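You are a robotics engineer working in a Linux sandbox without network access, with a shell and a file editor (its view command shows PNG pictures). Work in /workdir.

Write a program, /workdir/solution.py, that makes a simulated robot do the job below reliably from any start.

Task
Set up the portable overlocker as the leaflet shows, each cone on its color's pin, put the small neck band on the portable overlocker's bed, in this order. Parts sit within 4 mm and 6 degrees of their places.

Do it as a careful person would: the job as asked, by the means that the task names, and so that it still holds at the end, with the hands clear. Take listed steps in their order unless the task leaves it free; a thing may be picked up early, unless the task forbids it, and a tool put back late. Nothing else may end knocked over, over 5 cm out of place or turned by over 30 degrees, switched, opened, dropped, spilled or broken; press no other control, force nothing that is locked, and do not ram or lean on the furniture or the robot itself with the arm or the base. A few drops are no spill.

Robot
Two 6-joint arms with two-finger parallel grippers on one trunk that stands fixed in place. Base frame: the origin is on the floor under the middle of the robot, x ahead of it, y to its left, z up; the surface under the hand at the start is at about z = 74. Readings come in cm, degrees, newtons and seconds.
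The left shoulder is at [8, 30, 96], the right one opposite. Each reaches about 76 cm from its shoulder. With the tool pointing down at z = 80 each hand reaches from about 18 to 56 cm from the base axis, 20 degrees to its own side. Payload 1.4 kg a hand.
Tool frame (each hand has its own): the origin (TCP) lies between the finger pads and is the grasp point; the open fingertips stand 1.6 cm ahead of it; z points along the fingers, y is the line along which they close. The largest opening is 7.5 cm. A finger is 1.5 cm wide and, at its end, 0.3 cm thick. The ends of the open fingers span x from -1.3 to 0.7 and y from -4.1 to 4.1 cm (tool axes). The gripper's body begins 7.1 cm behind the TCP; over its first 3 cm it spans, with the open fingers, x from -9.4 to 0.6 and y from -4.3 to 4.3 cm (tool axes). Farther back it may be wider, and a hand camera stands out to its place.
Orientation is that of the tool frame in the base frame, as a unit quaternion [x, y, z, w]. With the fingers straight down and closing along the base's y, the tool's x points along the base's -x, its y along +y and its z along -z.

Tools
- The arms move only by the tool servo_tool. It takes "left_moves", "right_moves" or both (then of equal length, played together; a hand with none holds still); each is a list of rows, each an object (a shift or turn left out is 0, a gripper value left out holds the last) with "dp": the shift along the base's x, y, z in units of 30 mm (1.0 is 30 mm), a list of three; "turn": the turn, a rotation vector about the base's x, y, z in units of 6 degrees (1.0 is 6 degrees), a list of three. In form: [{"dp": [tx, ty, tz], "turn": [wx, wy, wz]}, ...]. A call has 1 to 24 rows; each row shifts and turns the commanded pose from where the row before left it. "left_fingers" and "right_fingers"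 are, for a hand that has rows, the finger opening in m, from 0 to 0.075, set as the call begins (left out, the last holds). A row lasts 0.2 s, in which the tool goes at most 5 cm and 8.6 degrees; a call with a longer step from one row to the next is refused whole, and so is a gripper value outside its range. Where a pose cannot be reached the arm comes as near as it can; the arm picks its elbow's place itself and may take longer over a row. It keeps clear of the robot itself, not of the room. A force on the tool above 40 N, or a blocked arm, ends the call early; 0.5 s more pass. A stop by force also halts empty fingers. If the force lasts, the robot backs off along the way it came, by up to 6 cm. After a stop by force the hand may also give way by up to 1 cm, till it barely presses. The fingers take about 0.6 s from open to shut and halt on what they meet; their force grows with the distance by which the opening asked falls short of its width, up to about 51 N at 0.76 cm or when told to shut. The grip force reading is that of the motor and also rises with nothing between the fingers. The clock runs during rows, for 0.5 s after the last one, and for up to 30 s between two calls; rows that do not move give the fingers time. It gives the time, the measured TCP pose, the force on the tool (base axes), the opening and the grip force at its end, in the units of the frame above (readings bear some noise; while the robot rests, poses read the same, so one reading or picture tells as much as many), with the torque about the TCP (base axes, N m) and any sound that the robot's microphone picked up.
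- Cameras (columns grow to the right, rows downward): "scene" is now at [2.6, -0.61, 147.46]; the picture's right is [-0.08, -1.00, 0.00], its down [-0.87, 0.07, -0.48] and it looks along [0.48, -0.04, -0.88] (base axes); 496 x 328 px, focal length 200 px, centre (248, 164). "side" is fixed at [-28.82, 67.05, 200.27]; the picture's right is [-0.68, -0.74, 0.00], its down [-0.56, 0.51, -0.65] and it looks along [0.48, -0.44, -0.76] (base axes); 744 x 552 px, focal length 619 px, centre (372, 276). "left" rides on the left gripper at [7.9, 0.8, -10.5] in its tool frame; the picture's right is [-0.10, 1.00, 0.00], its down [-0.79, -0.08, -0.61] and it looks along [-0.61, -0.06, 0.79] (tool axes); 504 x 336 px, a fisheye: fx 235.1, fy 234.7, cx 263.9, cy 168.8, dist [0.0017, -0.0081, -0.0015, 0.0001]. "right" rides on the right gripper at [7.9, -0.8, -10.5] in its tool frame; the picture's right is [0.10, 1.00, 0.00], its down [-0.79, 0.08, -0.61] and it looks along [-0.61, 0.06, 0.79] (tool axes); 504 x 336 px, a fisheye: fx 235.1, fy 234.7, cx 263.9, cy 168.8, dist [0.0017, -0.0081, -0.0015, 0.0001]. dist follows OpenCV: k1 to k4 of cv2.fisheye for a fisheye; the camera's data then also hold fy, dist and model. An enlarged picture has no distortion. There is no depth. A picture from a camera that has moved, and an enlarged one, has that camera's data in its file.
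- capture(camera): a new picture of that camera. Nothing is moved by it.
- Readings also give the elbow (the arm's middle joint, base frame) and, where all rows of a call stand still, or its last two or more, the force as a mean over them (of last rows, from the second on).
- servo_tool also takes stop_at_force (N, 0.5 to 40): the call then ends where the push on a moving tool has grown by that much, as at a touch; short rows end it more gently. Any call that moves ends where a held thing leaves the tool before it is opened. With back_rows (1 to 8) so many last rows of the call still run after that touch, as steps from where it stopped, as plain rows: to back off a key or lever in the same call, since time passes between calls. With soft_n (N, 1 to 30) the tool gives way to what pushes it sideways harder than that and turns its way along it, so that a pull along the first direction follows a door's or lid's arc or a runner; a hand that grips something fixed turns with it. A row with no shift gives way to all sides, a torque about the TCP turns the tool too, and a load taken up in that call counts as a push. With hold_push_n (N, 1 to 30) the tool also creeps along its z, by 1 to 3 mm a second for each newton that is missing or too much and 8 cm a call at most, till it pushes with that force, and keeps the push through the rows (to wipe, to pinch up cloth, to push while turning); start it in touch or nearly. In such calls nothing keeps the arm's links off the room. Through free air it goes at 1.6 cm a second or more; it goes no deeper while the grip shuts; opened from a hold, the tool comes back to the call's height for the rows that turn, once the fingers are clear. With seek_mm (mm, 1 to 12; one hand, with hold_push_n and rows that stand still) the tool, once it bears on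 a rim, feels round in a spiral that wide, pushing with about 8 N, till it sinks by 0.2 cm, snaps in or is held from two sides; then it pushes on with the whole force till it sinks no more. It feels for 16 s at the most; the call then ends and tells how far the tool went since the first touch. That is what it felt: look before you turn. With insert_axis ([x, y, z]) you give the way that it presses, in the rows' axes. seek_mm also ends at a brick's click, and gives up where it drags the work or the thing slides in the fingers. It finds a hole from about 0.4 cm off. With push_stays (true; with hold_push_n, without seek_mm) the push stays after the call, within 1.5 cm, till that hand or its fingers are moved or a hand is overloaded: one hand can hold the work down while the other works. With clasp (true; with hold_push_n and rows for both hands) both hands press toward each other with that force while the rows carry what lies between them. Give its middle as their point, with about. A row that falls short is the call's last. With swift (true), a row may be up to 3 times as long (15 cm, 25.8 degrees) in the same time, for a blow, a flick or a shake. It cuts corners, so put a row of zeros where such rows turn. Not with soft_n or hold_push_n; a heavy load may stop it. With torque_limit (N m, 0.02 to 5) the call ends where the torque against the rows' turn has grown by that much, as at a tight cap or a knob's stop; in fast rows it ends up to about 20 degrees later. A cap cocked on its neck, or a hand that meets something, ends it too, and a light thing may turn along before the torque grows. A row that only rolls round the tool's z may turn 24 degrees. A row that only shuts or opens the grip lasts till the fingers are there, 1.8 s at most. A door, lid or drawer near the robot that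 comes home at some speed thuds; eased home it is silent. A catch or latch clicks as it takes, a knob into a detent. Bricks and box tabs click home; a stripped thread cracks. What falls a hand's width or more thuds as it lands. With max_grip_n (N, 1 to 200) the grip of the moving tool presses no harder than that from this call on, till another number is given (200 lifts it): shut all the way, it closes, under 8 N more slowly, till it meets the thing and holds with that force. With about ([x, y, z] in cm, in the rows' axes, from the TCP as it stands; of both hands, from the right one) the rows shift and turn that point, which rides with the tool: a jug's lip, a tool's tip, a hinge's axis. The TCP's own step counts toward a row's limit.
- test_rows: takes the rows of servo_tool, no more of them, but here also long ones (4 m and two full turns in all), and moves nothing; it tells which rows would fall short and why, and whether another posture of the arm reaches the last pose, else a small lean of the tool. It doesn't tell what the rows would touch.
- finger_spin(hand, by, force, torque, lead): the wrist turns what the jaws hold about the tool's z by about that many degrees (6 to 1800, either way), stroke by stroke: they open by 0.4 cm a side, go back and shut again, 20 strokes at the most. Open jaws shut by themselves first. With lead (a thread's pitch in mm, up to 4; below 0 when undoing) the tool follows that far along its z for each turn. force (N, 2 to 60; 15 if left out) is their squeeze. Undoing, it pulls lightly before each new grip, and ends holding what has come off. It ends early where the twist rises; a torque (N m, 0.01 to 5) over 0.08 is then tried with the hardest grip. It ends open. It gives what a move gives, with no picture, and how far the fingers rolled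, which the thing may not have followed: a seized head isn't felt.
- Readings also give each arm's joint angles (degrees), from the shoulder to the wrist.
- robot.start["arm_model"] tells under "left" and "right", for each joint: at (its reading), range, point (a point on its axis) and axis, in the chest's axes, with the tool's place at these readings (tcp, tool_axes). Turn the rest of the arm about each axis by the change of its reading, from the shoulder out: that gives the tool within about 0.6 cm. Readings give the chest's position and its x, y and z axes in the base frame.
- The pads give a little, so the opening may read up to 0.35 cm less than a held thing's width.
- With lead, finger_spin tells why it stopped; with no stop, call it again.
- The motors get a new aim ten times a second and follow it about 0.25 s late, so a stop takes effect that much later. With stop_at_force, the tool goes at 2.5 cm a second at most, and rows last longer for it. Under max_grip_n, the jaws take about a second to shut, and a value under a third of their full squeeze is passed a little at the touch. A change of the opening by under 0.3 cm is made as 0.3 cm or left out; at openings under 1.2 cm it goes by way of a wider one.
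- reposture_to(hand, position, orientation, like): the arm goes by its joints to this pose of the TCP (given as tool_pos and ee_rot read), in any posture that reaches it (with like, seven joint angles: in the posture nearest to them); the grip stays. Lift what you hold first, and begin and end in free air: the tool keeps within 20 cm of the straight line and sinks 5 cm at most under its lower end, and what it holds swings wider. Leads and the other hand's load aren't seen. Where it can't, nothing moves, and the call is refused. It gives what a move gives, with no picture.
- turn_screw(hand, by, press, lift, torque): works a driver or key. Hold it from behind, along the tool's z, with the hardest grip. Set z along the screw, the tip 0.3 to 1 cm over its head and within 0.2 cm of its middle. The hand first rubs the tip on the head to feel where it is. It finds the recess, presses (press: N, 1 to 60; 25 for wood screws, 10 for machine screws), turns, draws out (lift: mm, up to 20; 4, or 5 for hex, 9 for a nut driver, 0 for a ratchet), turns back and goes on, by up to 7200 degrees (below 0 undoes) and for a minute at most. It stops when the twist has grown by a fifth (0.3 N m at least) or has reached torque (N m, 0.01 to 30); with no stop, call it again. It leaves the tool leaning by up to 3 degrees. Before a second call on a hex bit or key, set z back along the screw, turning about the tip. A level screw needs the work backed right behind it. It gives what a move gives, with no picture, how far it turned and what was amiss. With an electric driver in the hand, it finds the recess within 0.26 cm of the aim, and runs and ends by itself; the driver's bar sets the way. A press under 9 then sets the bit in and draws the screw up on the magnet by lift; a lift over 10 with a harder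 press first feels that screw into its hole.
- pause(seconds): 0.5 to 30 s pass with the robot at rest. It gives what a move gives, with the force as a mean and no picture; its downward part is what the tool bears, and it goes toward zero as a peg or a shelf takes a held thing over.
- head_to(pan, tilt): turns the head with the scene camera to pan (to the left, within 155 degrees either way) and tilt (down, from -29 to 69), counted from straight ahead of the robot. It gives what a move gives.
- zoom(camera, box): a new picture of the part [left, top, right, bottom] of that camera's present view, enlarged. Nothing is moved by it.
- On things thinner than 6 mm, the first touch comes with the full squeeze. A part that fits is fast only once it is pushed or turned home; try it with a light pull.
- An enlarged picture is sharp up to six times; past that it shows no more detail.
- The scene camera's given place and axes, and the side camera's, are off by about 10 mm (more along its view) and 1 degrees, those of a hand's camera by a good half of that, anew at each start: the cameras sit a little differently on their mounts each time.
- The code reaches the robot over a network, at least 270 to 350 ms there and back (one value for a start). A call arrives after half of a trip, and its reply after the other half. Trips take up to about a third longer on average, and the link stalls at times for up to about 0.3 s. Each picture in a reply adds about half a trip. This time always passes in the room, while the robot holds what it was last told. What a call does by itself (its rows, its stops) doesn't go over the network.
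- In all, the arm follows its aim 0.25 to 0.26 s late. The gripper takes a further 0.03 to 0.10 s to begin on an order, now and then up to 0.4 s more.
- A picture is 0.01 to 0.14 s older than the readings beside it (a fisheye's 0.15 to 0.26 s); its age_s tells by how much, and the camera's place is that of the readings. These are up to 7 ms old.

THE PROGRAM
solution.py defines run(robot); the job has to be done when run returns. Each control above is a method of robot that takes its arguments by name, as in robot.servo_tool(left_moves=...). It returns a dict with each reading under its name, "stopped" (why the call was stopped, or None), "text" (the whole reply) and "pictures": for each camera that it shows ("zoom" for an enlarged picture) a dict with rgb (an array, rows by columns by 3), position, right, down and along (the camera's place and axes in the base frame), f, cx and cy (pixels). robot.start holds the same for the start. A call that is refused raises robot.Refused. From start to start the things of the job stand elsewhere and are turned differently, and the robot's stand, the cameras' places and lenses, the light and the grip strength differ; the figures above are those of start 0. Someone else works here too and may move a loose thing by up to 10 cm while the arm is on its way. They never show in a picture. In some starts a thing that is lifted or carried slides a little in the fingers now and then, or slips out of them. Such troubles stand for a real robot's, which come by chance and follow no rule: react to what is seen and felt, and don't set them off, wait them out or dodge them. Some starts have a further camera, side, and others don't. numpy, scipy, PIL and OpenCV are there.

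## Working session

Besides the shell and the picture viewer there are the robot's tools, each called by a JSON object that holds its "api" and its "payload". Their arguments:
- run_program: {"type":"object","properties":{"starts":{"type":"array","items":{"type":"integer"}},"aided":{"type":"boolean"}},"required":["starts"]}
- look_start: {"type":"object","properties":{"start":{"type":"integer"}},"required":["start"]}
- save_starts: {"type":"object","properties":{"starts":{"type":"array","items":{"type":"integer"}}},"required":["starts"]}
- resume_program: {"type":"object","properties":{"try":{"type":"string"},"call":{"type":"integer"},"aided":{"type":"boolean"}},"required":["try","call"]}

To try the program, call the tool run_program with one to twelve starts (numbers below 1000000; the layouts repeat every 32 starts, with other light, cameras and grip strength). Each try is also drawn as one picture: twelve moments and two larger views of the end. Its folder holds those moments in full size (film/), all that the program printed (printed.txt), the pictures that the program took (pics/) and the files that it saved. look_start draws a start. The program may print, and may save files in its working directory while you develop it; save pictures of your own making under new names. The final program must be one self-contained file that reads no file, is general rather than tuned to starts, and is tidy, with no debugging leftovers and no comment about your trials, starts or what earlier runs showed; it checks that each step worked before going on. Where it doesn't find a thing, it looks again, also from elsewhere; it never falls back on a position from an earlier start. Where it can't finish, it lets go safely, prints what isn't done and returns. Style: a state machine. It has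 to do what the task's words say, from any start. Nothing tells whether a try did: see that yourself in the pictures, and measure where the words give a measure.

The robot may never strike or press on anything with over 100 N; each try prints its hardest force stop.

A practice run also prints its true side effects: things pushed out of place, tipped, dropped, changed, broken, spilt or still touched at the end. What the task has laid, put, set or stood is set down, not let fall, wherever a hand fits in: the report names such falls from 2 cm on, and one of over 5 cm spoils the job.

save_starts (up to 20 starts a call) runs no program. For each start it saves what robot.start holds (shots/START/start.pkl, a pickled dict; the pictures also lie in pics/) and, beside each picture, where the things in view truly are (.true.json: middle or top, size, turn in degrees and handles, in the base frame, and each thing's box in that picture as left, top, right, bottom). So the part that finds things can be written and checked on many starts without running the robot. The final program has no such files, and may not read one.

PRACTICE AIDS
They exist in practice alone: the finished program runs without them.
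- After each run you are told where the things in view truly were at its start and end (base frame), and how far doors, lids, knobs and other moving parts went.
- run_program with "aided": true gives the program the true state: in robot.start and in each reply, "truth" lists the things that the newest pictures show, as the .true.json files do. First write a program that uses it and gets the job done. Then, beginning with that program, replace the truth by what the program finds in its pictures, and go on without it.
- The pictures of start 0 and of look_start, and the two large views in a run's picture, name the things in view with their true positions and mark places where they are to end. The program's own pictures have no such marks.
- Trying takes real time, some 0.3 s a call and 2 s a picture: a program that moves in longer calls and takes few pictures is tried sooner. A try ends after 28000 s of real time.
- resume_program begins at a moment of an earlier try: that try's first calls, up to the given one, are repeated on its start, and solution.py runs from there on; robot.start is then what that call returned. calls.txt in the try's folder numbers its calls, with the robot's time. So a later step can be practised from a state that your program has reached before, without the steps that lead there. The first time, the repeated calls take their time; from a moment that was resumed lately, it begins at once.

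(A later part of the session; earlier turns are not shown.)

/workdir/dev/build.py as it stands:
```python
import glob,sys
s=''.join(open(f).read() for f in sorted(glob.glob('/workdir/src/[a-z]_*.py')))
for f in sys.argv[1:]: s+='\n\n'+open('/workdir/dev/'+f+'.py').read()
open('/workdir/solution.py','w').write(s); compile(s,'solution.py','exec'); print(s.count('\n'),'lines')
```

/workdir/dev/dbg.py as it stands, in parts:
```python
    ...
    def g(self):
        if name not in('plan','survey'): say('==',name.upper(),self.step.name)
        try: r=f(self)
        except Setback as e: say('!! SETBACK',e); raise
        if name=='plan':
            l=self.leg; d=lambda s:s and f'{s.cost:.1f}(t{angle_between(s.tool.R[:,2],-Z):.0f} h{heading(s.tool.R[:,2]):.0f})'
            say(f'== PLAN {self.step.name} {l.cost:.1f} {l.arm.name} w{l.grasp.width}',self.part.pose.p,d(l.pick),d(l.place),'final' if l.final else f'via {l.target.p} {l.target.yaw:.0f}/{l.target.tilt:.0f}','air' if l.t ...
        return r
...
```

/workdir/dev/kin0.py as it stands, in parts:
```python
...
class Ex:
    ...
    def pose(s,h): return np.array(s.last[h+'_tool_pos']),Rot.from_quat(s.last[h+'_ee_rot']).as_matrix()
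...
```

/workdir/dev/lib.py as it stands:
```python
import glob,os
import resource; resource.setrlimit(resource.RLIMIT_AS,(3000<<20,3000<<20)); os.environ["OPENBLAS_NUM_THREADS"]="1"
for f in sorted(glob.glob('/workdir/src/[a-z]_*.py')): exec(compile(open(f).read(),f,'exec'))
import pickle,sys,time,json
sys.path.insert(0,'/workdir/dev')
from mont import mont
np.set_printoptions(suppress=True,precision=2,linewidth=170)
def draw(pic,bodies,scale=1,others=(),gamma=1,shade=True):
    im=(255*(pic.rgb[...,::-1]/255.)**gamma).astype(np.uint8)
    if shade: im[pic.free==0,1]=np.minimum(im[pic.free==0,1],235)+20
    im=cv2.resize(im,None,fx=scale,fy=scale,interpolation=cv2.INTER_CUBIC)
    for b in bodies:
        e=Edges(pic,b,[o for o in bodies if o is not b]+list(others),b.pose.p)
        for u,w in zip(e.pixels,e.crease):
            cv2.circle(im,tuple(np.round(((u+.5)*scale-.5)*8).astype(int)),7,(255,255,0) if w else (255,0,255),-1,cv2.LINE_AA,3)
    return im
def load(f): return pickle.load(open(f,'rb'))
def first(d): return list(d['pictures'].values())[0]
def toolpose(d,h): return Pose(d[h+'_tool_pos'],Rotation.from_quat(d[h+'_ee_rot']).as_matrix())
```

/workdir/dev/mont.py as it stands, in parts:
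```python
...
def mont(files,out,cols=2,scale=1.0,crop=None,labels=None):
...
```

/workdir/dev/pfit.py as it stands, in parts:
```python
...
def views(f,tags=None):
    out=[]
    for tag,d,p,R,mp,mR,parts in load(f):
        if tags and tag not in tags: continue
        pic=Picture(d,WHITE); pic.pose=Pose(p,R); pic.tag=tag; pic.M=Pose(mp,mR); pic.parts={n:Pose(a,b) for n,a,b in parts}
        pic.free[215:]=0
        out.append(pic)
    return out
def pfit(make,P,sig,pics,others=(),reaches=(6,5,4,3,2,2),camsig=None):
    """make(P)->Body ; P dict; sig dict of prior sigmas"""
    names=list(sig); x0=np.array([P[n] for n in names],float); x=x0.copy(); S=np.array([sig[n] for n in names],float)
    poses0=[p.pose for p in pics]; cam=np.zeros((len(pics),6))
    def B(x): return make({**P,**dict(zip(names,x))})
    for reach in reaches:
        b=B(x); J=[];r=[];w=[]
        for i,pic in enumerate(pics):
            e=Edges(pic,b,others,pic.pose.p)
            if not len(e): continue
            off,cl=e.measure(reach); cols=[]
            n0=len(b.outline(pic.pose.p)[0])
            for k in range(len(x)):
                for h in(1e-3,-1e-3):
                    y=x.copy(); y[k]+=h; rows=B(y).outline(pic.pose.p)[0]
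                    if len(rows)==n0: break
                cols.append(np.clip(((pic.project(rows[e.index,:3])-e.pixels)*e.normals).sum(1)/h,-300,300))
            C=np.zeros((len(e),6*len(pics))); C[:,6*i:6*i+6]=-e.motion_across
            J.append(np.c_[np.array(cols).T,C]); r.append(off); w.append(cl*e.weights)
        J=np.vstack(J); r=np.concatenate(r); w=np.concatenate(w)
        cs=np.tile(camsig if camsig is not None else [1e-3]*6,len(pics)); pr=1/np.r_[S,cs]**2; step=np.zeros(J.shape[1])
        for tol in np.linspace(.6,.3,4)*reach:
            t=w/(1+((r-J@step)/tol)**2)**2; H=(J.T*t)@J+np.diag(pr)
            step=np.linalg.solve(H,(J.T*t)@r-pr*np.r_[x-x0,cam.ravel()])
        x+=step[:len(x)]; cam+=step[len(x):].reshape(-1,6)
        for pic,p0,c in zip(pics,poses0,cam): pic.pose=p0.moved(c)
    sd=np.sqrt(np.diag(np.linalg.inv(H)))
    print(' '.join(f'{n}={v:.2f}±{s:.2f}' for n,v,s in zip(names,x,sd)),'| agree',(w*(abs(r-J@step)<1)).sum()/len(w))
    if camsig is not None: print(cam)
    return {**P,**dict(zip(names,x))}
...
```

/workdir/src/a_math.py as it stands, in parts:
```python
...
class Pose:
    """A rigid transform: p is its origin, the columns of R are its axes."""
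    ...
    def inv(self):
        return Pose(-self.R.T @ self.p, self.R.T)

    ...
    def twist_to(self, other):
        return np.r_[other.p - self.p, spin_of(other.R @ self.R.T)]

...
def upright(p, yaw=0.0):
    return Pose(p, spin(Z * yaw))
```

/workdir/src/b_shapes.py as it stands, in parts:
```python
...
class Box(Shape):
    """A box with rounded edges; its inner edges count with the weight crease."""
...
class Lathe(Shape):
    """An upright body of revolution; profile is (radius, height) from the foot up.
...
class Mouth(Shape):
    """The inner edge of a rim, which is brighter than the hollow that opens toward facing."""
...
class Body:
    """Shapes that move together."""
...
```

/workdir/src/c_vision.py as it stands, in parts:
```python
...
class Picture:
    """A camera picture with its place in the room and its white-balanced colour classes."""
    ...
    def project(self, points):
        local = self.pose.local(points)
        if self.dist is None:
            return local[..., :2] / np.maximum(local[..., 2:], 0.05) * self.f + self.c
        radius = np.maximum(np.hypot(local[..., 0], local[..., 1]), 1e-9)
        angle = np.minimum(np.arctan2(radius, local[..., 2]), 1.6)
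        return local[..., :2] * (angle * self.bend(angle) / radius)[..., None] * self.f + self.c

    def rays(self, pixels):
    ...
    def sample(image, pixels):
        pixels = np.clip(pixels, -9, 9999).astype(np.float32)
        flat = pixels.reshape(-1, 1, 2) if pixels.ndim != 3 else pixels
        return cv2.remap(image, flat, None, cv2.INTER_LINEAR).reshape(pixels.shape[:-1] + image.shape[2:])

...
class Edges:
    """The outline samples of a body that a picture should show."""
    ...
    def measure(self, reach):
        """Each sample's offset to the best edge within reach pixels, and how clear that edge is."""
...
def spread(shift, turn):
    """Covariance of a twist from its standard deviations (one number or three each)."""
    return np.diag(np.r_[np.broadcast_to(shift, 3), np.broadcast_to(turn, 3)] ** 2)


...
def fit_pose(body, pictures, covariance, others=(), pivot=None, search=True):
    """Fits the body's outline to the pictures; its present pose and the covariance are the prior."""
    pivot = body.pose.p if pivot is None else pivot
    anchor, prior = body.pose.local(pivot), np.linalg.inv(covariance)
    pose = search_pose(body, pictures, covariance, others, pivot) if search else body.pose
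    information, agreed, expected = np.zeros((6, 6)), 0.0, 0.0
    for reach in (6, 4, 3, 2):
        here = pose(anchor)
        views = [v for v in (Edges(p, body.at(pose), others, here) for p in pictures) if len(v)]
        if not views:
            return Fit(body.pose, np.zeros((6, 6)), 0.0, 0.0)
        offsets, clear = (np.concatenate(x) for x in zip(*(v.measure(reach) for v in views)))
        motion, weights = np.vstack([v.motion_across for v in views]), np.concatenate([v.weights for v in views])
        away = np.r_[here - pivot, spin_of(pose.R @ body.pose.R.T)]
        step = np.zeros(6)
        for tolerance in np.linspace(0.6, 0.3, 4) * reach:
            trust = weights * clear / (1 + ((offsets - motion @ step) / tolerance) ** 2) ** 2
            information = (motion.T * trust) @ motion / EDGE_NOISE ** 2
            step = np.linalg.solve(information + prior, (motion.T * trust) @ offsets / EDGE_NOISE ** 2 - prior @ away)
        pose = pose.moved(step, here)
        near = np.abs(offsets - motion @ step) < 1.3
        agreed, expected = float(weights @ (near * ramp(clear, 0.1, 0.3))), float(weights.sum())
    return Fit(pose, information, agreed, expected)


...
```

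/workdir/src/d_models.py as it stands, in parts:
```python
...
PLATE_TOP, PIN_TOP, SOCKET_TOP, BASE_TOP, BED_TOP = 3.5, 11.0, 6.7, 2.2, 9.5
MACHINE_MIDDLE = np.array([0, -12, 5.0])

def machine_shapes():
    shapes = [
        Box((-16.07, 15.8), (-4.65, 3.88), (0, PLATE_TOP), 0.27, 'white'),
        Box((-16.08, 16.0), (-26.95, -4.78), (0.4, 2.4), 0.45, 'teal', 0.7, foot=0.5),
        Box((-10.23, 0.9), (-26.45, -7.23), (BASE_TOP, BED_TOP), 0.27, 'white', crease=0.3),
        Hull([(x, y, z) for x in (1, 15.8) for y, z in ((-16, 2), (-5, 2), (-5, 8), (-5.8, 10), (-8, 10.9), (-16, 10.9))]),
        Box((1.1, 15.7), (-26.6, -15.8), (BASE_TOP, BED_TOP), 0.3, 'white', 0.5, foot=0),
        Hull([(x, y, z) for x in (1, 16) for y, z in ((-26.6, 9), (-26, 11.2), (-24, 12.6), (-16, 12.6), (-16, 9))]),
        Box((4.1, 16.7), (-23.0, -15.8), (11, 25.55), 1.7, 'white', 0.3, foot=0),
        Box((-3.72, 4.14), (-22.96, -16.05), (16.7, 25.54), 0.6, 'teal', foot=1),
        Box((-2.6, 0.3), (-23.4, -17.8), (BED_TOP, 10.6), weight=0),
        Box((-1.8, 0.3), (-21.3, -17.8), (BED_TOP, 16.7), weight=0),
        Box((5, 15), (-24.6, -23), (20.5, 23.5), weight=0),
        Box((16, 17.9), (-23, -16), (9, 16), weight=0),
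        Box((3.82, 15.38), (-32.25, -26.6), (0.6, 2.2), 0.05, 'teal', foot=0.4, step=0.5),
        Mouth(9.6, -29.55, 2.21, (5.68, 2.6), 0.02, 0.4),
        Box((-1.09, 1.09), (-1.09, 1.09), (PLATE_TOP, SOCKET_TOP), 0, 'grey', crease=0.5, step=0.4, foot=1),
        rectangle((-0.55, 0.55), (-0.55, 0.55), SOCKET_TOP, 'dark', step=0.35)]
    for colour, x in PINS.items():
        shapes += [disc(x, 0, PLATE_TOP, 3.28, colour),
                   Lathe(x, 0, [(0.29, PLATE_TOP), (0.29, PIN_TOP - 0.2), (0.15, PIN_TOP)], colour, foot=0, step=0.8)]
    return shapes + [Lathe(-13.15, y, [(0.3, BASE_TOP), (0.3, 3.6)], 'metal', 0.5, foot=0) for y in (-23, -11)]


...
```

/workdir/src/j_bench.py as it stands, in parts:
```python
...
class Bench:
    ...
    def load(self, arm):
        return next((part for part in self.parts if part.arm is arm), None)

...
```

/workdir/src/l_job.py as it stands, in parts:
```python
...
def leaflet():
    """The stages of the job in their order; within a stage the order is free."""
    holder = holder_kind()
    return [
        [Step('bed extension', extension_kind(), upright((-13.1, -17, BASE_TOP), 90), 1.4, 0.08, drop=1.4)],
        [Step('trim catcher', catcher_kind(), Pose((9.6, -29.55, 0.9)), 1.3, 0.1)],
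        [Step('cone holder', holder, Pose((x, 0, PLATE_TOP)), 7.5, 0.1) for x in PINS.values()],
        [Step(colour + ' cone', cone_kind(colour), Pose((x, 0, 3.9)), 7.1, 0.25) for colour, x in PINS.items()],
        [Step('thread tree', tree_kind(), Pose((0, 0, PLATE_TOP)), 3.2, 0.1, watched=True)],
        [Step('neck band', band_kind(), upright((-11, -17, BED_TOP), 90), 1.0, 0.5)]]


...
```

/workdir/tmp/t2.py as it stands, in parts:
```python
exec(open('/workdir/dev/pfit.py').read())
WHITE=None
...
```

View /workdir/tmp/m.jpg

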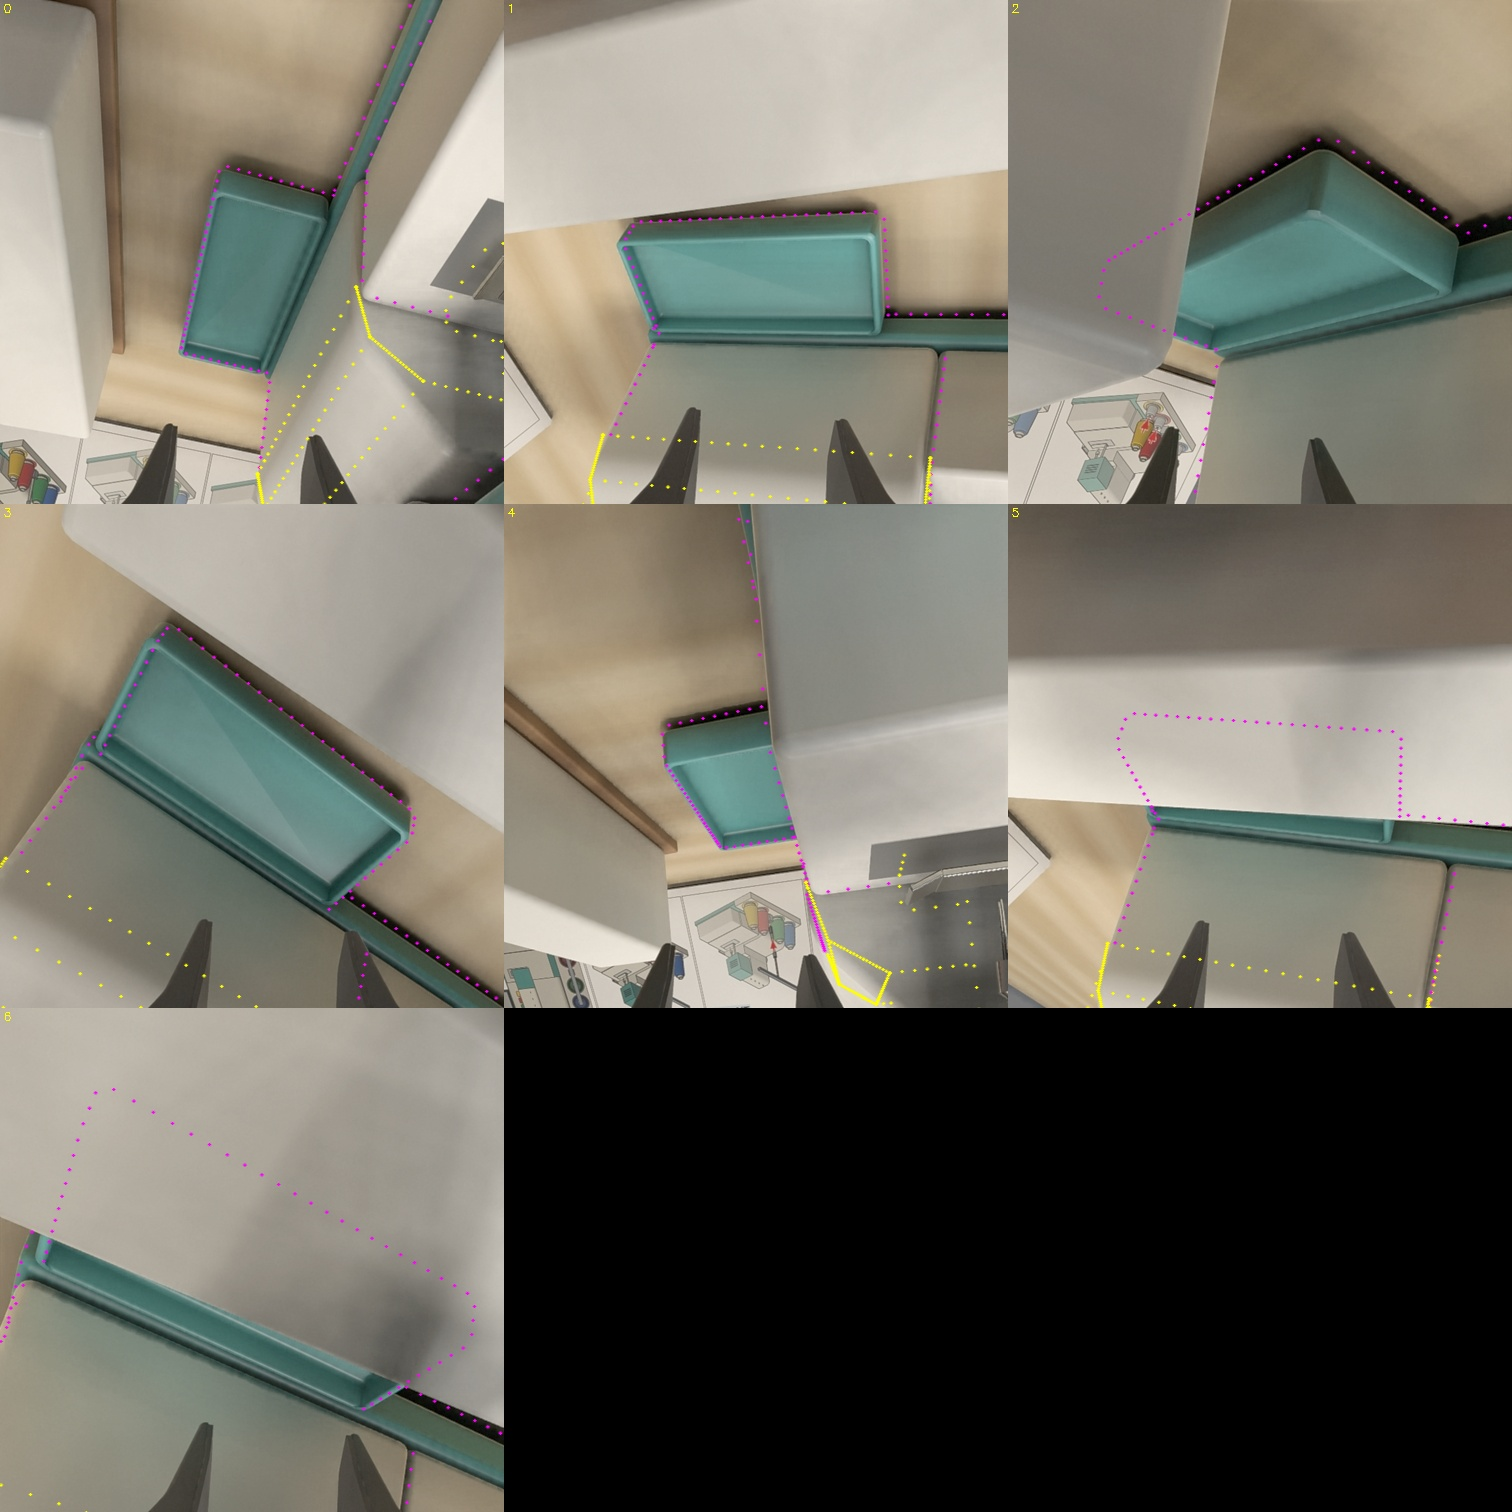

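```bash
cd /workdir && python - <<'E'
s=open('dev/pfit.py').read()
s=s.replace("poses0=[p.pose for p in pics]; cam=np.zeros((len(pics),6))","poses0=[p.pose for p in pics]; G=np.unique([getattr(p,'group',1000+i) for i,p in enumerate(pics)],return_inverse=True)[1]; NG=G.max()+1; cam=np.zeros((NG,6))")
s=s.replace("C=np.zeros((len(e),6*len(pics))); C[:,6*i:6*i+6]=-e.motion_across","C=np.zeros((len(e),6*NG)); C[:,6*G[i]:6*G[i]+6]=-e.motion_across")
s=s.replace("w.append(cl*e.weights)","w.append(cl*e.weights*getattr(pic,'wt',1))")
s=s.replace("[1e-3]*6,len(pics))","[1e-3]*6,NG)").replace("zip(pics,poses0,cam)","zip(pics,poses0,cam[G])")
s=s.replace("e=Edges(pic,b,others,pic.pose.p)\n","e=Edges(pic,b,list(others)+getattr(pic,'others',[]),pic.pose.p)\n")
open('dev/pfit.py','w').write(s)
E
cat > tmp/t3.py <<'E'
exec(open('/workdir/dev/pfit.py').read())
def vs(f,g0,ext,cat):
    out=[]
    for k,(tag,d,p,R,mp,mR,parts) in enumerate(load(f)):
        pic=Picture(d,out[-1].white if tag=='zoom' else None); pic.pose=Pose(mp,mR).inv()@Pose(p,R); pic.tag=tag; pic.group=g0+k//2
        if tag=='full':
            pic.free[200:,130:380]=0; pic.free[135:,215:320]=0
        else:
            full=out[-1]; rr,cc=np.indices(pic.free.shape); u=full.project(pic.pose.p+10*pic.rays(np.dstack([cc,rr]))); pic.free*=Picture.sample(full.free,u)
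        pic.others=[Body([Box((-10,10),(-3.1,3.1),(0,7.6))],ext),Body([Box((-6,6),(-2.6,2.6),(0,4.3))],cat)]
        out.append(pic)
    return out
V=vs('/workdir/runs/016_start0/views.pkl',0,upright((51-42.7,-26.2-13.7,.8),4),upright((51.6-42.7,-34.4-13.7,.8),4))+vs('/workdir/runs/016_start22/views.pkl',20,upright((45.8-37.7,-1.9-38.7,.8),-1),upright((45.6-37.7,-10.1-38.7,.8),-1))
def make(P):
    S=machine_shapes(); g=lambda *k:[P[x] for x in k]
    S[1]=Box((-16.08,P['bx1']),(P['by0'],-4.78),g('bz0','bz1'),P['br'],'teal',0.7,foot=0.5)
    S[2]=Box((-10.23,P['dx1']),(P['dy0'],-7.23),(BASE_TOP,BED_TOP),0.27,'white',crease=0.3)
    S[4]=Box(g('wx0','wx1'),(P['wy0'],-15.8),(BASE_TOP,BED_TOP),P['wr'],'white',0.5,foot=0)
    S[6]=Box((4.1,P['hx1']),(P['hy0'],-15.8),(11,P['hz1']),P['hr'],'white',0.3,foot=0)
    r=P['tr']; c=(P['ta']-r,P['tb']-r)
    S[12]=Lathe(P['tx'],P['ty'],[(r,P['tz0']),(r,P['tz1']-.1),(r-.1,P['tz1'])],'teal',foot=0.5,core=c)
    S[13]=Mouth(P['tx'],P['ty'],P['tz1']+.01,c,r-P['tw'],0.4)
    return Body(S)
P=dict(bx1=16,by0=-26.95,bz0=.4,bz1=2.4,br=.45,dx1=.9,dy0=-26.45,wx0=1.1,wx1=15.7,wy0=-26.6,wr=.3,hx1=16.7,hy0=-23,hz1=25.55,hr=1.7,tx=9.7,ty=-29.65,ta=5.9,tb=2.65,tr=.5,tz0=.6,tz1=2.2,tw=.25)
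if __name__=='__main__':
  for p in V: 
    if p.tag=='zoom': p.wt=.5
  F=[p for p in V if p.tag=='full']
  for f,z in zip(V[::2],V[1::2]):
    fit=fit_pose(make(P),[f],spread(.3,.5),f.others,f.pose.p); 
    for p in(f,z): p.pose=fit.pose.inv()@p.pose
  P=pfit(make,P,{k:.25 for k in P},V,camsig=[.3]*3+[.6]*3,reaches=(6,5,4,3,3,2,2))
  pickle.dump((P,[(p.pose.p,p.pose.R) for p in V]),open('/workdir/tmp/P.pkl','wb'))
  mont([draw(p,[make(P)],1,p.others,.7,False) for p in V if p.tag=='zoom'][:12],'/workdir/tmp/m.jpg',4,.9)
E
time python tmp/t3.py
```

```text
bx1=16.03±0.08 by0=-26.92±0.04 bz0=0.69±0.13 bz1=2.39±0.11 br=0.38±0.17 dx1=0.91±0.03 dy0=-26.46±0.03 wx0=1.08±0.09 wx1=15.94±0.08 wy0=-26.69±0.04 wr=0.20±0.20 hx1=16.20±0.10 hy0=-22.97±0.16 hz1=25.55±0.06 hr=1.76±0.24 tx=9.68±0.05 ty=-29.58±0.03 ta=5.97±0.02 tb=2.86±0.02 tr=0.51±0.07 tz0=0.99±0.08 tz1=2.13±0.04 tw=0.24±0.01 | agree 0.23661760331083698
[[-0.07 -0.02  0.03  0.03  0.1  -0.17]
 [-0.08 -0.06 -0.15  0.31 -0.14 -0.03]
 [ 0.01  0.    0.2  -0.3  -0.33 -0.1 ]
 [ 0.01  0.02  0.02  0.13 -0.07 -0.03]
 [-0.05 -0.01  0.02  0.08  0.1  -0.07]
 [ 0.01  0.17  0.03  0.15 -0.15  0.02]
 [ 0.21  0.03  0.12  0.2   0.13 -0.36]
 [ 0.11 -0.03  0.02  0.1   0.03  0.14]
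 [-0.01 -0.02  0.01  0.11  0.05  0.02]
 [-0.09 -0.01  0.    0.16  0.14 -0.14]
 [-0.08 -0.    0.02 -0.05  0.18  0.11]
 [ 0.14 -0.31  0.28 -0.06  0.67 -0.13]
 [-0.04 -0.01 -0.01  0.    0.04 -0.1 ]
 [-0.04 -0.    0.03 -0.14  0.04 -0.12]
 [ 0.02  0.05 -0.03  0.06  0.04  0.03]
 [-0.08  0.01 -0.01  0.18  0.14 -0.18]
 [ 0.07 -0.18  0.11 -0.05  0.45 -0.37]]
real	1m17.200s
user	1m16.891s
sys	0m0.336s
```

View /workdir/tmp/m.jpg

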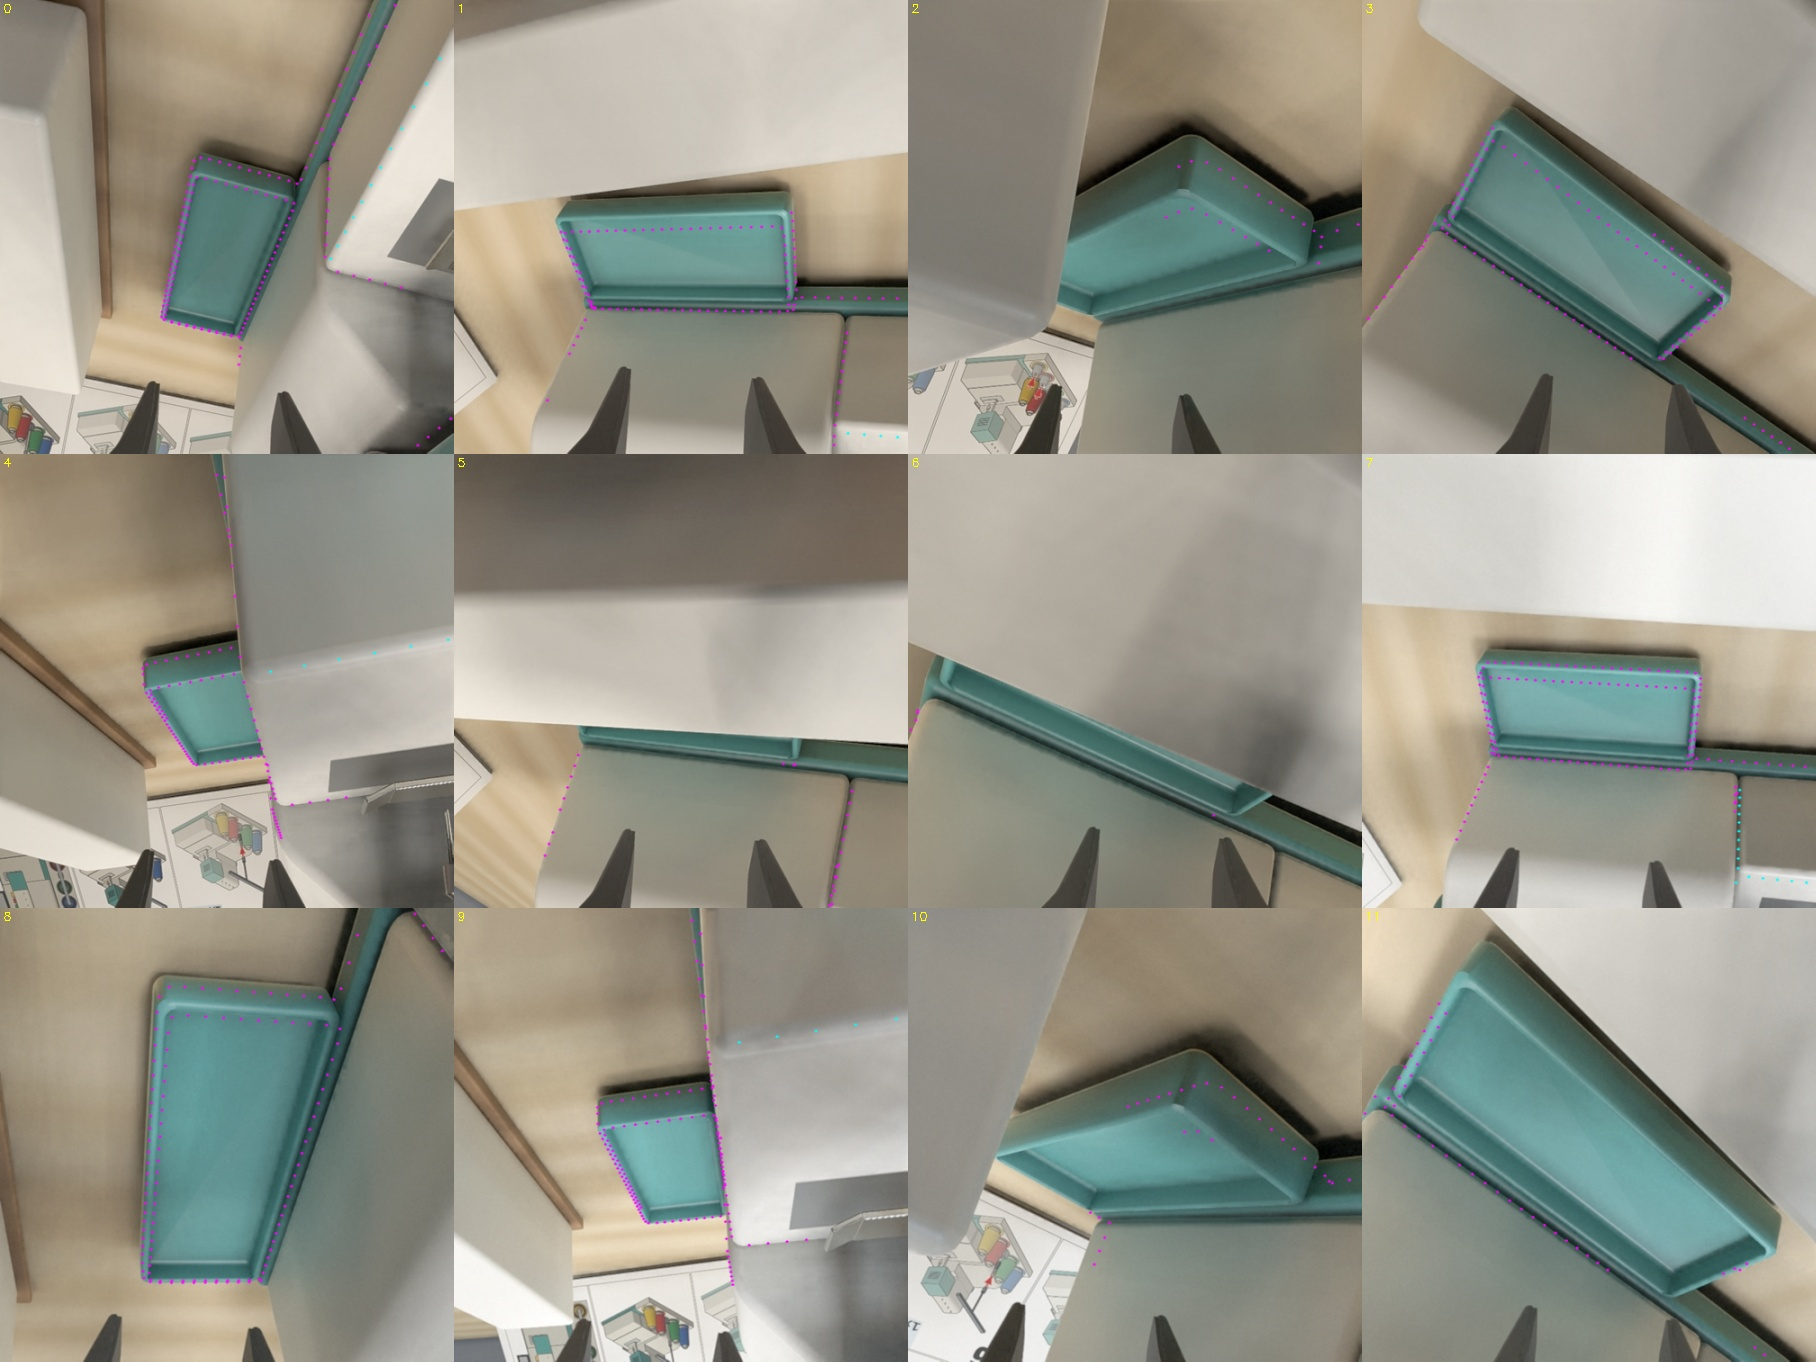

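```bash
cd /workdir && python - <<'E'
s=open('tmp/t3.py').read()
s=s.replace("fit=fit_pose(make(P),[f],spread(.3,.5),f.others,f.pose.p); ","fit=fit_pose(make(P),[f],spread(.15,.25),f.others,f.pose.p,False); print(f.pose.twist_to(fit.pose.inv()@f.pose),fit.quality)")
s=s.replace("Box((-10,10),(-3.1,3.1),(0,7.6))","Box((-9.8,9.8),(-2.9,2.9),(0,7.4))").replace("camsig=[.3]*3+[.6]*3,reaches=(6,5,4,3,3,2,2)","camsig=[.2]*3+[.4]*3,reaches=(7,6,5,4,3,2)")
s=s.replace("tx=9.7,ty=-29.65,ta=5.9,tb=2.65","tx=9.75,ty=-29.7,ta=5.95,tb=2.7")
open('tmp/t3.py','w').write(s)
E
time python tmp/t3.py
```

```text
[-0.11  0.05 -0.06 -0.15 -0.09  0.12] 0.6986193859114356
[-0.13  0.01  0.07 -0.02 -0.12  0.24] 0.5922573833003356
[-0.06 -0.08 -0.06 -0.02 -0.    0.02] 0.4782532107150971
[-0.05  0.01 -0.07 -0.06  0.05  0.05] 0.31841849600505334
[-0.11 -0.02 -0.03 -0.2  -0.01  0.08] 0.7349167581712235
[-0.08 -0.23 -0.07 -0.15  0.52  0.07] 0.4943231879724966
[-0.   -0.06 -0.03 -0.05  0.1   0.03] 0.26092671636099135
[-0.01 -0.08  0.18  0.13  0.01  0.14] 0.5251688783983901
[-0.03 -0.19  0.01 -0.23 -0.09 -0.08] 0.4702514120721602
[-0.01  0.12 -0.04 -0.3  -0.06  0.04] 0.6382880361819833
[-0.    0.05 -0.02 -0.01 -0.13  0.04] 0.35582131161738556
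[ 0.12 -0.09  0.02 -0.08 -0.03 -0.05] 0.421005256589916
[ 0.08 -0.09 -0.06 -0.13 -0.15 -0.05] 0.5404808647732864
[ 0.17 -0.12 -0.07 -0.14 -0.16 -0.11] 0.600407569367932
[ 0.07  0.    0.04  0.21  0.01 -0.03] 0.6628261891118358
[ 0.21  0.04 -0.05 -0.26 -0.12 -0.21] 0.6985118737116375
[ 0.06 -0.03  0.03  0.01  0.04 -0.06] 0.33887117897851676
bx1=16.03±0.06 by0=-26.91±0.03 bz0=0.60±0.08 bz1=2.33±0.08 br=0.34±0.13 dx1=1.01±0.03 dy0=-26.44±0.03 wx0=1.09±0.09 wx1=15.86±0.07 wy0=-26.65±0.04 wr=0.42±0.18 hx1=16.03±0.08 hy0=-22.96±0.15 hz1=25.65±0.08 hr=1.73±0.23 tx=9.66±0.04 ty=-29.68±0.03 ta=5.98±0.02 tb=2.72±0.01 tr=0.53±0.05 tz0=0.81±0.05 tz1=2.25±0.03 tw=0.27±0.01 | agree 0.2174146004360247
[[ 0.01 -0.02  0.01  0.01  0.05 -0.02]
 [-0.07 -0.01 -0.04 -0.04  0.02 -0.05]
 [-0.06  0.05  0.02 -0.02  0.08 -0.07]
 [-0.02  0.03  0.02  0.06  0.07  0.07]
 [-0.01 -0.02 -0.02  0.08 -0.01  0.06]
 [-0.07 -0.2  -0.07 -0.18  0.11  0.17]
 [ 0.03 -0.03 -0.07 -0.07  0.12  0.03]
 [-0.06 -0.02 -0.01 -0.06  0.05 -0.06]
 [-0.03 -0.    0.03  0.17  0.03 -0.06]
 [-0.02 -0.01 -0.04  0.13  0.02 -0.  ]
 [-0.02 -0.05  0.   -0.04  0.04 -0.03]
 [ 0.01 -0.09 -0.02 -0.05  0.28  0.01]
 [-0.03 -0.11 -0.02 -0.03  0.11 -0.03]
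 [-0.05 -0.01  0.1   0.13  0.18 -0.17]
 [ 0.04 -0.03 -0.04  0.07 -0.06  0.06]
 [ 0.01  0.02 -0.    0.09  0.08 -0.04]
 [ 0.02 -0.07 -0.03 -0.12  0.06  0.05]]
real	1m8.461s
user	1m8.252s
sys	0m0.228s
```

View /workdir/tmp/m.jpg

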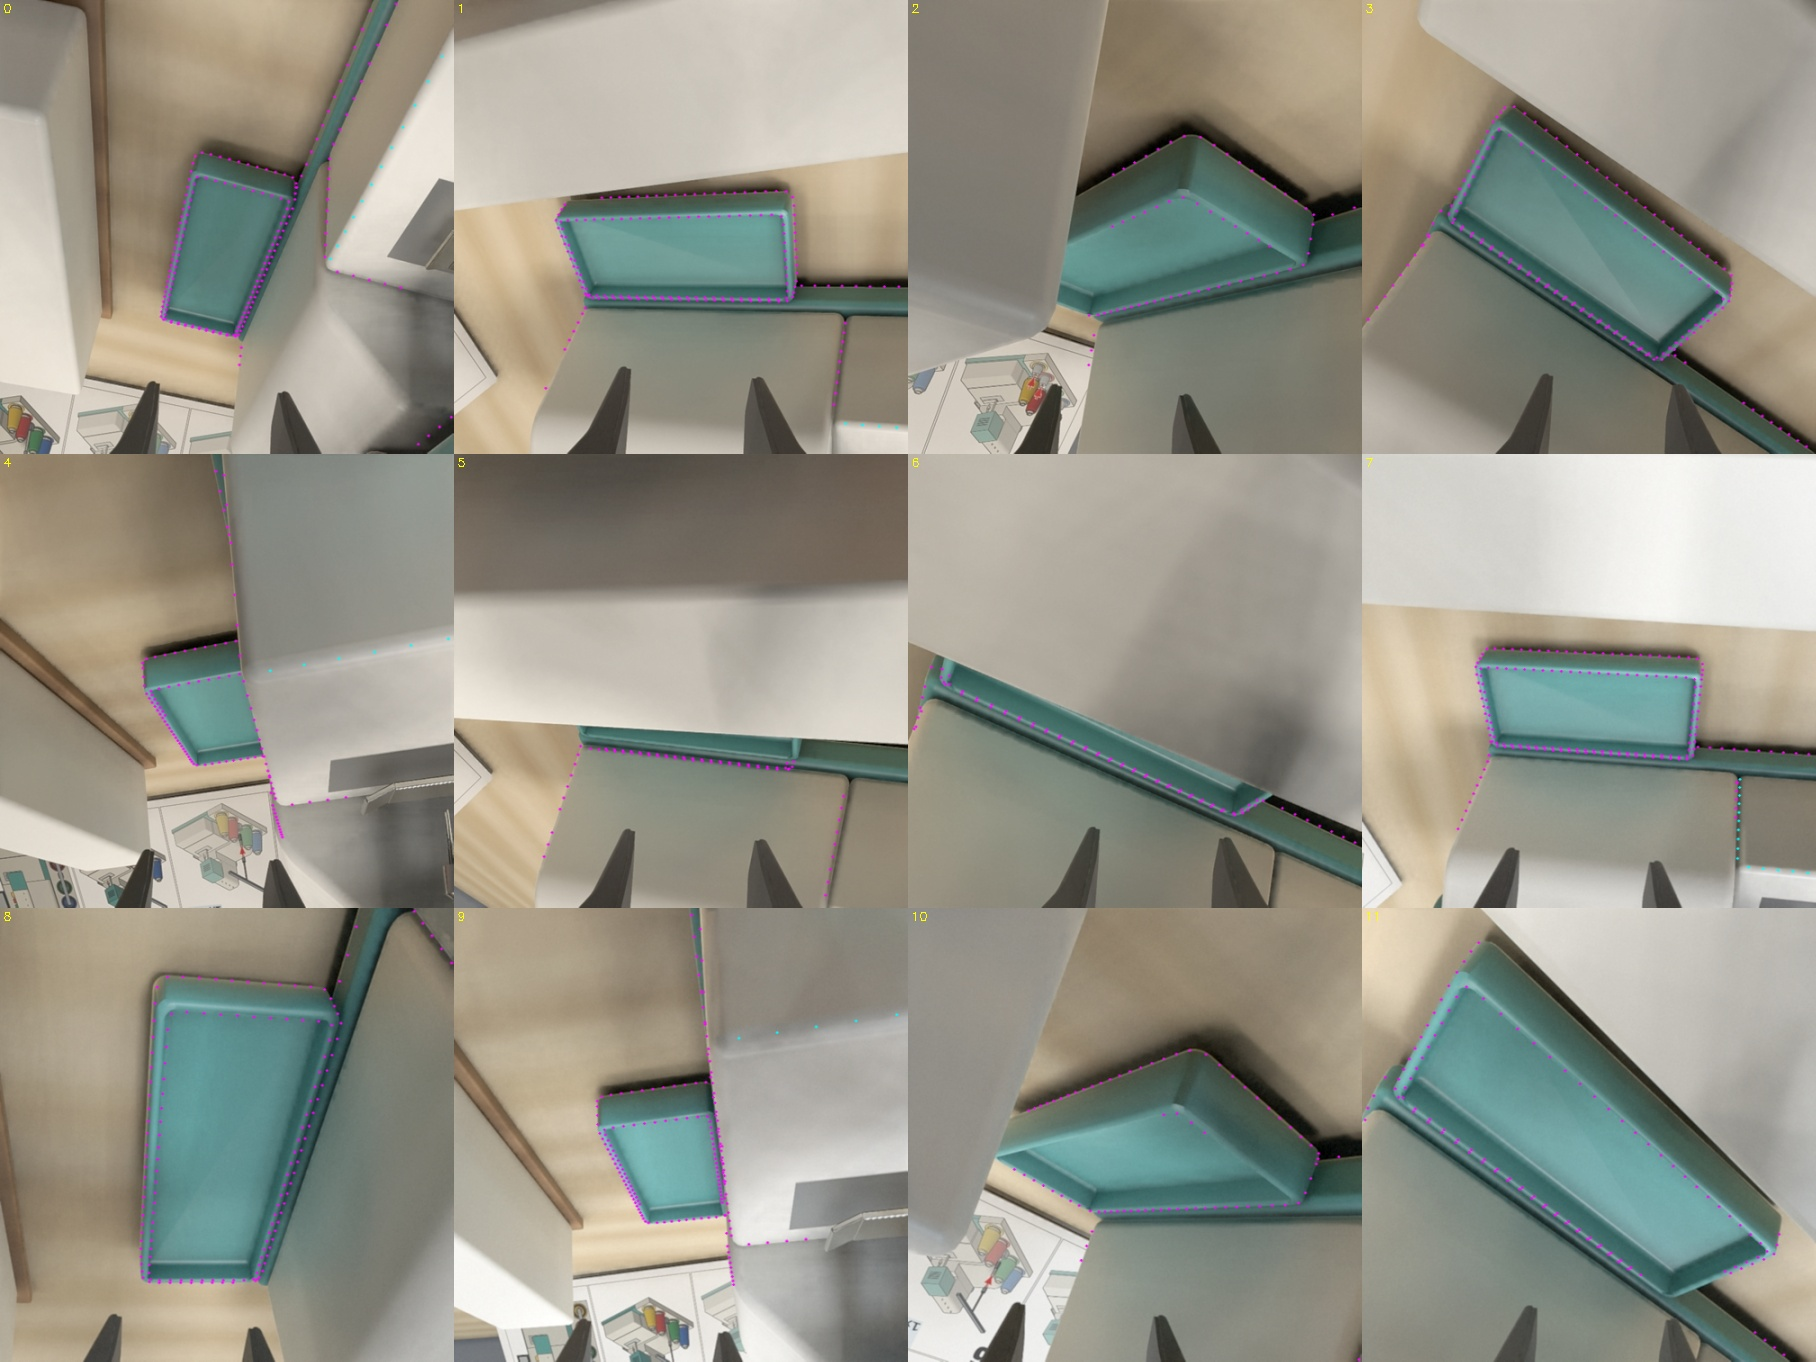

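```bash
cd /workdir && python - <<'E'
import re
s=open('src/d_models.py').read()
s=s.replace("Box((-16.08, 16.0), (-26.95, -4.78), (0.4, 2.4), 0.45,","Box((-16.08, 16.0), (-26.95, -4.78), (0.5, 2.36), 0.4,")
s=s.replace("Box((-10.23, 0.9), (-26.45, -7.23)","Box((-10.23, 0.97), (-26.45, -7.23)")
s=s.replace("Box((1.1, 15.7), (-26.6, -15.8)","Box((1.1, 15.86), (-26.65, -15.8)")
s=s.replace("Box((4.1, 16.7), (-23.0, -15.8), (11, 25.55)","Box((4.1, 16.1), (-23.0, -15.8), (11, 25.6)")
s=s.replace("""        Box((3.82, 15.38), (-32.25, -26.6), (0.6, 2.2), 0.05, 'teal', foot=0.4, step=0.5),
        Mouth(9.6, -29.55, 2.21, (5.68, 2.6), 0.02, 0.4),
""","""        Lathe(*TRAY, [(0.53, 0.8), (0.53, 2.15), (0.43, 2.25)], 'teal', foot=0.5, core=(5.44, 2.2)),
        Mouth(*TRAY, 2.26, (5.44, 2.2), 0.26, 0.4),
""")
s=s.replace("MACHINE_MIDDLE = np.array([0, -12, 5.0])","MACHINE_MIDDLE, TRAY = np.array([0, -12, 5.0]), (9.66, -29.7)")
open('src/d_models.py','w').write(s)
s=open('src/l_job.py').read()
s=s.replace("Pose((9.6, -29.55, 0.9)), 1.3, 0.1)","Pose((*TRAY, 1.1)), 1.15, 0.08)")
open('src/l_job.py','w').write(s)
s=open('src/c_vision.py').read()
s=s.replace("""        offsets, clear = (np.concatenate(x) for x in zip(*(v.measure(reach) for v in views)))
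        motion, weights = np.vstack([v.motion_across for v in views]), np.concatenate([v.weights for v in views])
""","""        motion, weights = np.vstack([v.motion_across for v in views]), np.concatenate([v.weights for v in views])
        reach = min(reach, 2 + round(2 * np.sqrt(np.percentile((motion @ covariance * motion).sum(1), 80))))
        offsets, clear = (np.concatenate(x) for x in zip(*(v.measure(reach) for v in views)))
""")
open('src/c_vision.py','w').write(s)
E
python dev/build.py dbg
```

```text
2264 lines
```

{"api": "run_program", "payload": {"starts": [0], "aided": true}}

```text
start 0: the program ran to its end; ended at 846 s after 738 calls; force stops 0; side effects: ps tray is still touched; picture: runs/017_start0/film.png
truly, at the start (base frame, cm): cone holder middle [27.5, 32.8, 76.5], turned 90.0 degrees; thread cone middle [51.5, 24.0, 80.4], turned 90.0 degrees; cone holder middle [27.5, 24.2, 76.5], turned 90.0 degrees; thread cone middle [42.5, 33.0, 80.4], turned 90.0 degrees; cone holder middle [25.2, 41.8, 75.7], turned 60.0 degrees; thread cone middle [56.0, 32.2, 80.4], turned -167.0 degrees; cone holder middle [34.5, 24.2, 76.5], turned 90.0 degrees; thread cone middle [42.5, 24.0, 80.4], turned 90.0 degrees; thread tree middle [52.1, -41.1, 89.0], turned 4.0 degrees; bed extension middle [51.0, -26.2, 78.4], turned -86.0 degrees; trim catcher middle [51.6, -34.4, 76.8], turned 4.0 degrees; small neck band middle [31.5, -29.3, 74.2], its own corners [[28.0, -37.2, 74.1], [34.6, -37.3, 74.1], [34.9, -37.2, 74.2], [28.3, -37.2, 74.3]], 55% lying open; portable overlocker's bed top [31.7, -3.3, 83.5], turned 0.0 degrees; cone board middle [40.0, 28.5, 75.1], turned -90.0 degrees; fittings board middle [51.5, -33.4,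 76.0], turned -86.0 degrees; grey cardigan middle [54.5, 50.9, 76.8], its own corners (two of the hem, then the upper outer ends) [[55.3, 58.3, 74.3], [61.5, 43.0, 74.3], [54.4, 45.4, 74.5], [48.8, 51.1, 74.2]], the middle of its top edge [60.3, 53.6, 74.2], 16% lying open
truly, at the end (base frame, cm): cone holder middle [27.5, 32.8, 76.5], turned 90.0 degrees; thread cone middle [51.5, 24.0, 80.4], turned 90.0 degrees; cone holder middle [27.5, 24.2, 76.5], turned 90.0 degrees; thread cone middle [42.5, 33.0, 80.4], turned 90.0 degrees; cone holder middle [25.2, 41.8, 75.7], turned 60.0 degrees; thread cone middle [56.0, 32.2, 80.4], turned -167.0 degrees; cone holder middle [34.5, 24.2, 76.5], turned 90.0 degrees; thread cone middle [42.5, 24.0, 80.4], turned 90.0 degrees; thread tree middle [52.2, -41.8, 89.0], turned 4.0 degrees; bed extension middle [29.6, -3.3, 79.8], turned 0.0 degrees; trim catcher middle [51.9, -15.4, 78.6], turned 1.0 degrees; small neck band middle [31.5, -29.3, 74.2], its own corners [[28.0, -37.2, 74.1], [34.6, -37.3, 74.1], [34.9, -37.2, 74.2], [28.3, -37.2, 74.3]], 55% lying open; portable overlocker's bed top [31.7, -3.3, 83.5], turned 0.0 degrees; fittings board middle [51.5, -33.4, 76.0], turned -86.0 degrees; portable overlocker middle [43.5, -0.5, 86.7], turned 0.0 degrees; overlocker leaflet middle [79.8, -24.5, 87.3], turned -89.0 degrees
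setback: the trim catcher does not go in
setback: the trim catcher does not go in
setback: the trim catcher does not go in
setback: the trim catcher does not go in
setback: the trim catcher does not go in
setback: the trim catcher does not go in
setback: the trim catcher does not go in
setback: the trim catcher does not go in
setback: the trim catcher does not go in
not done: trim catcher, cone holder, cone holder, cone holder, cone holder, blue cone, green cone, red cone, yellow cone, thread tree, neck band
real 524s, cpu 45s, 738 calls
```

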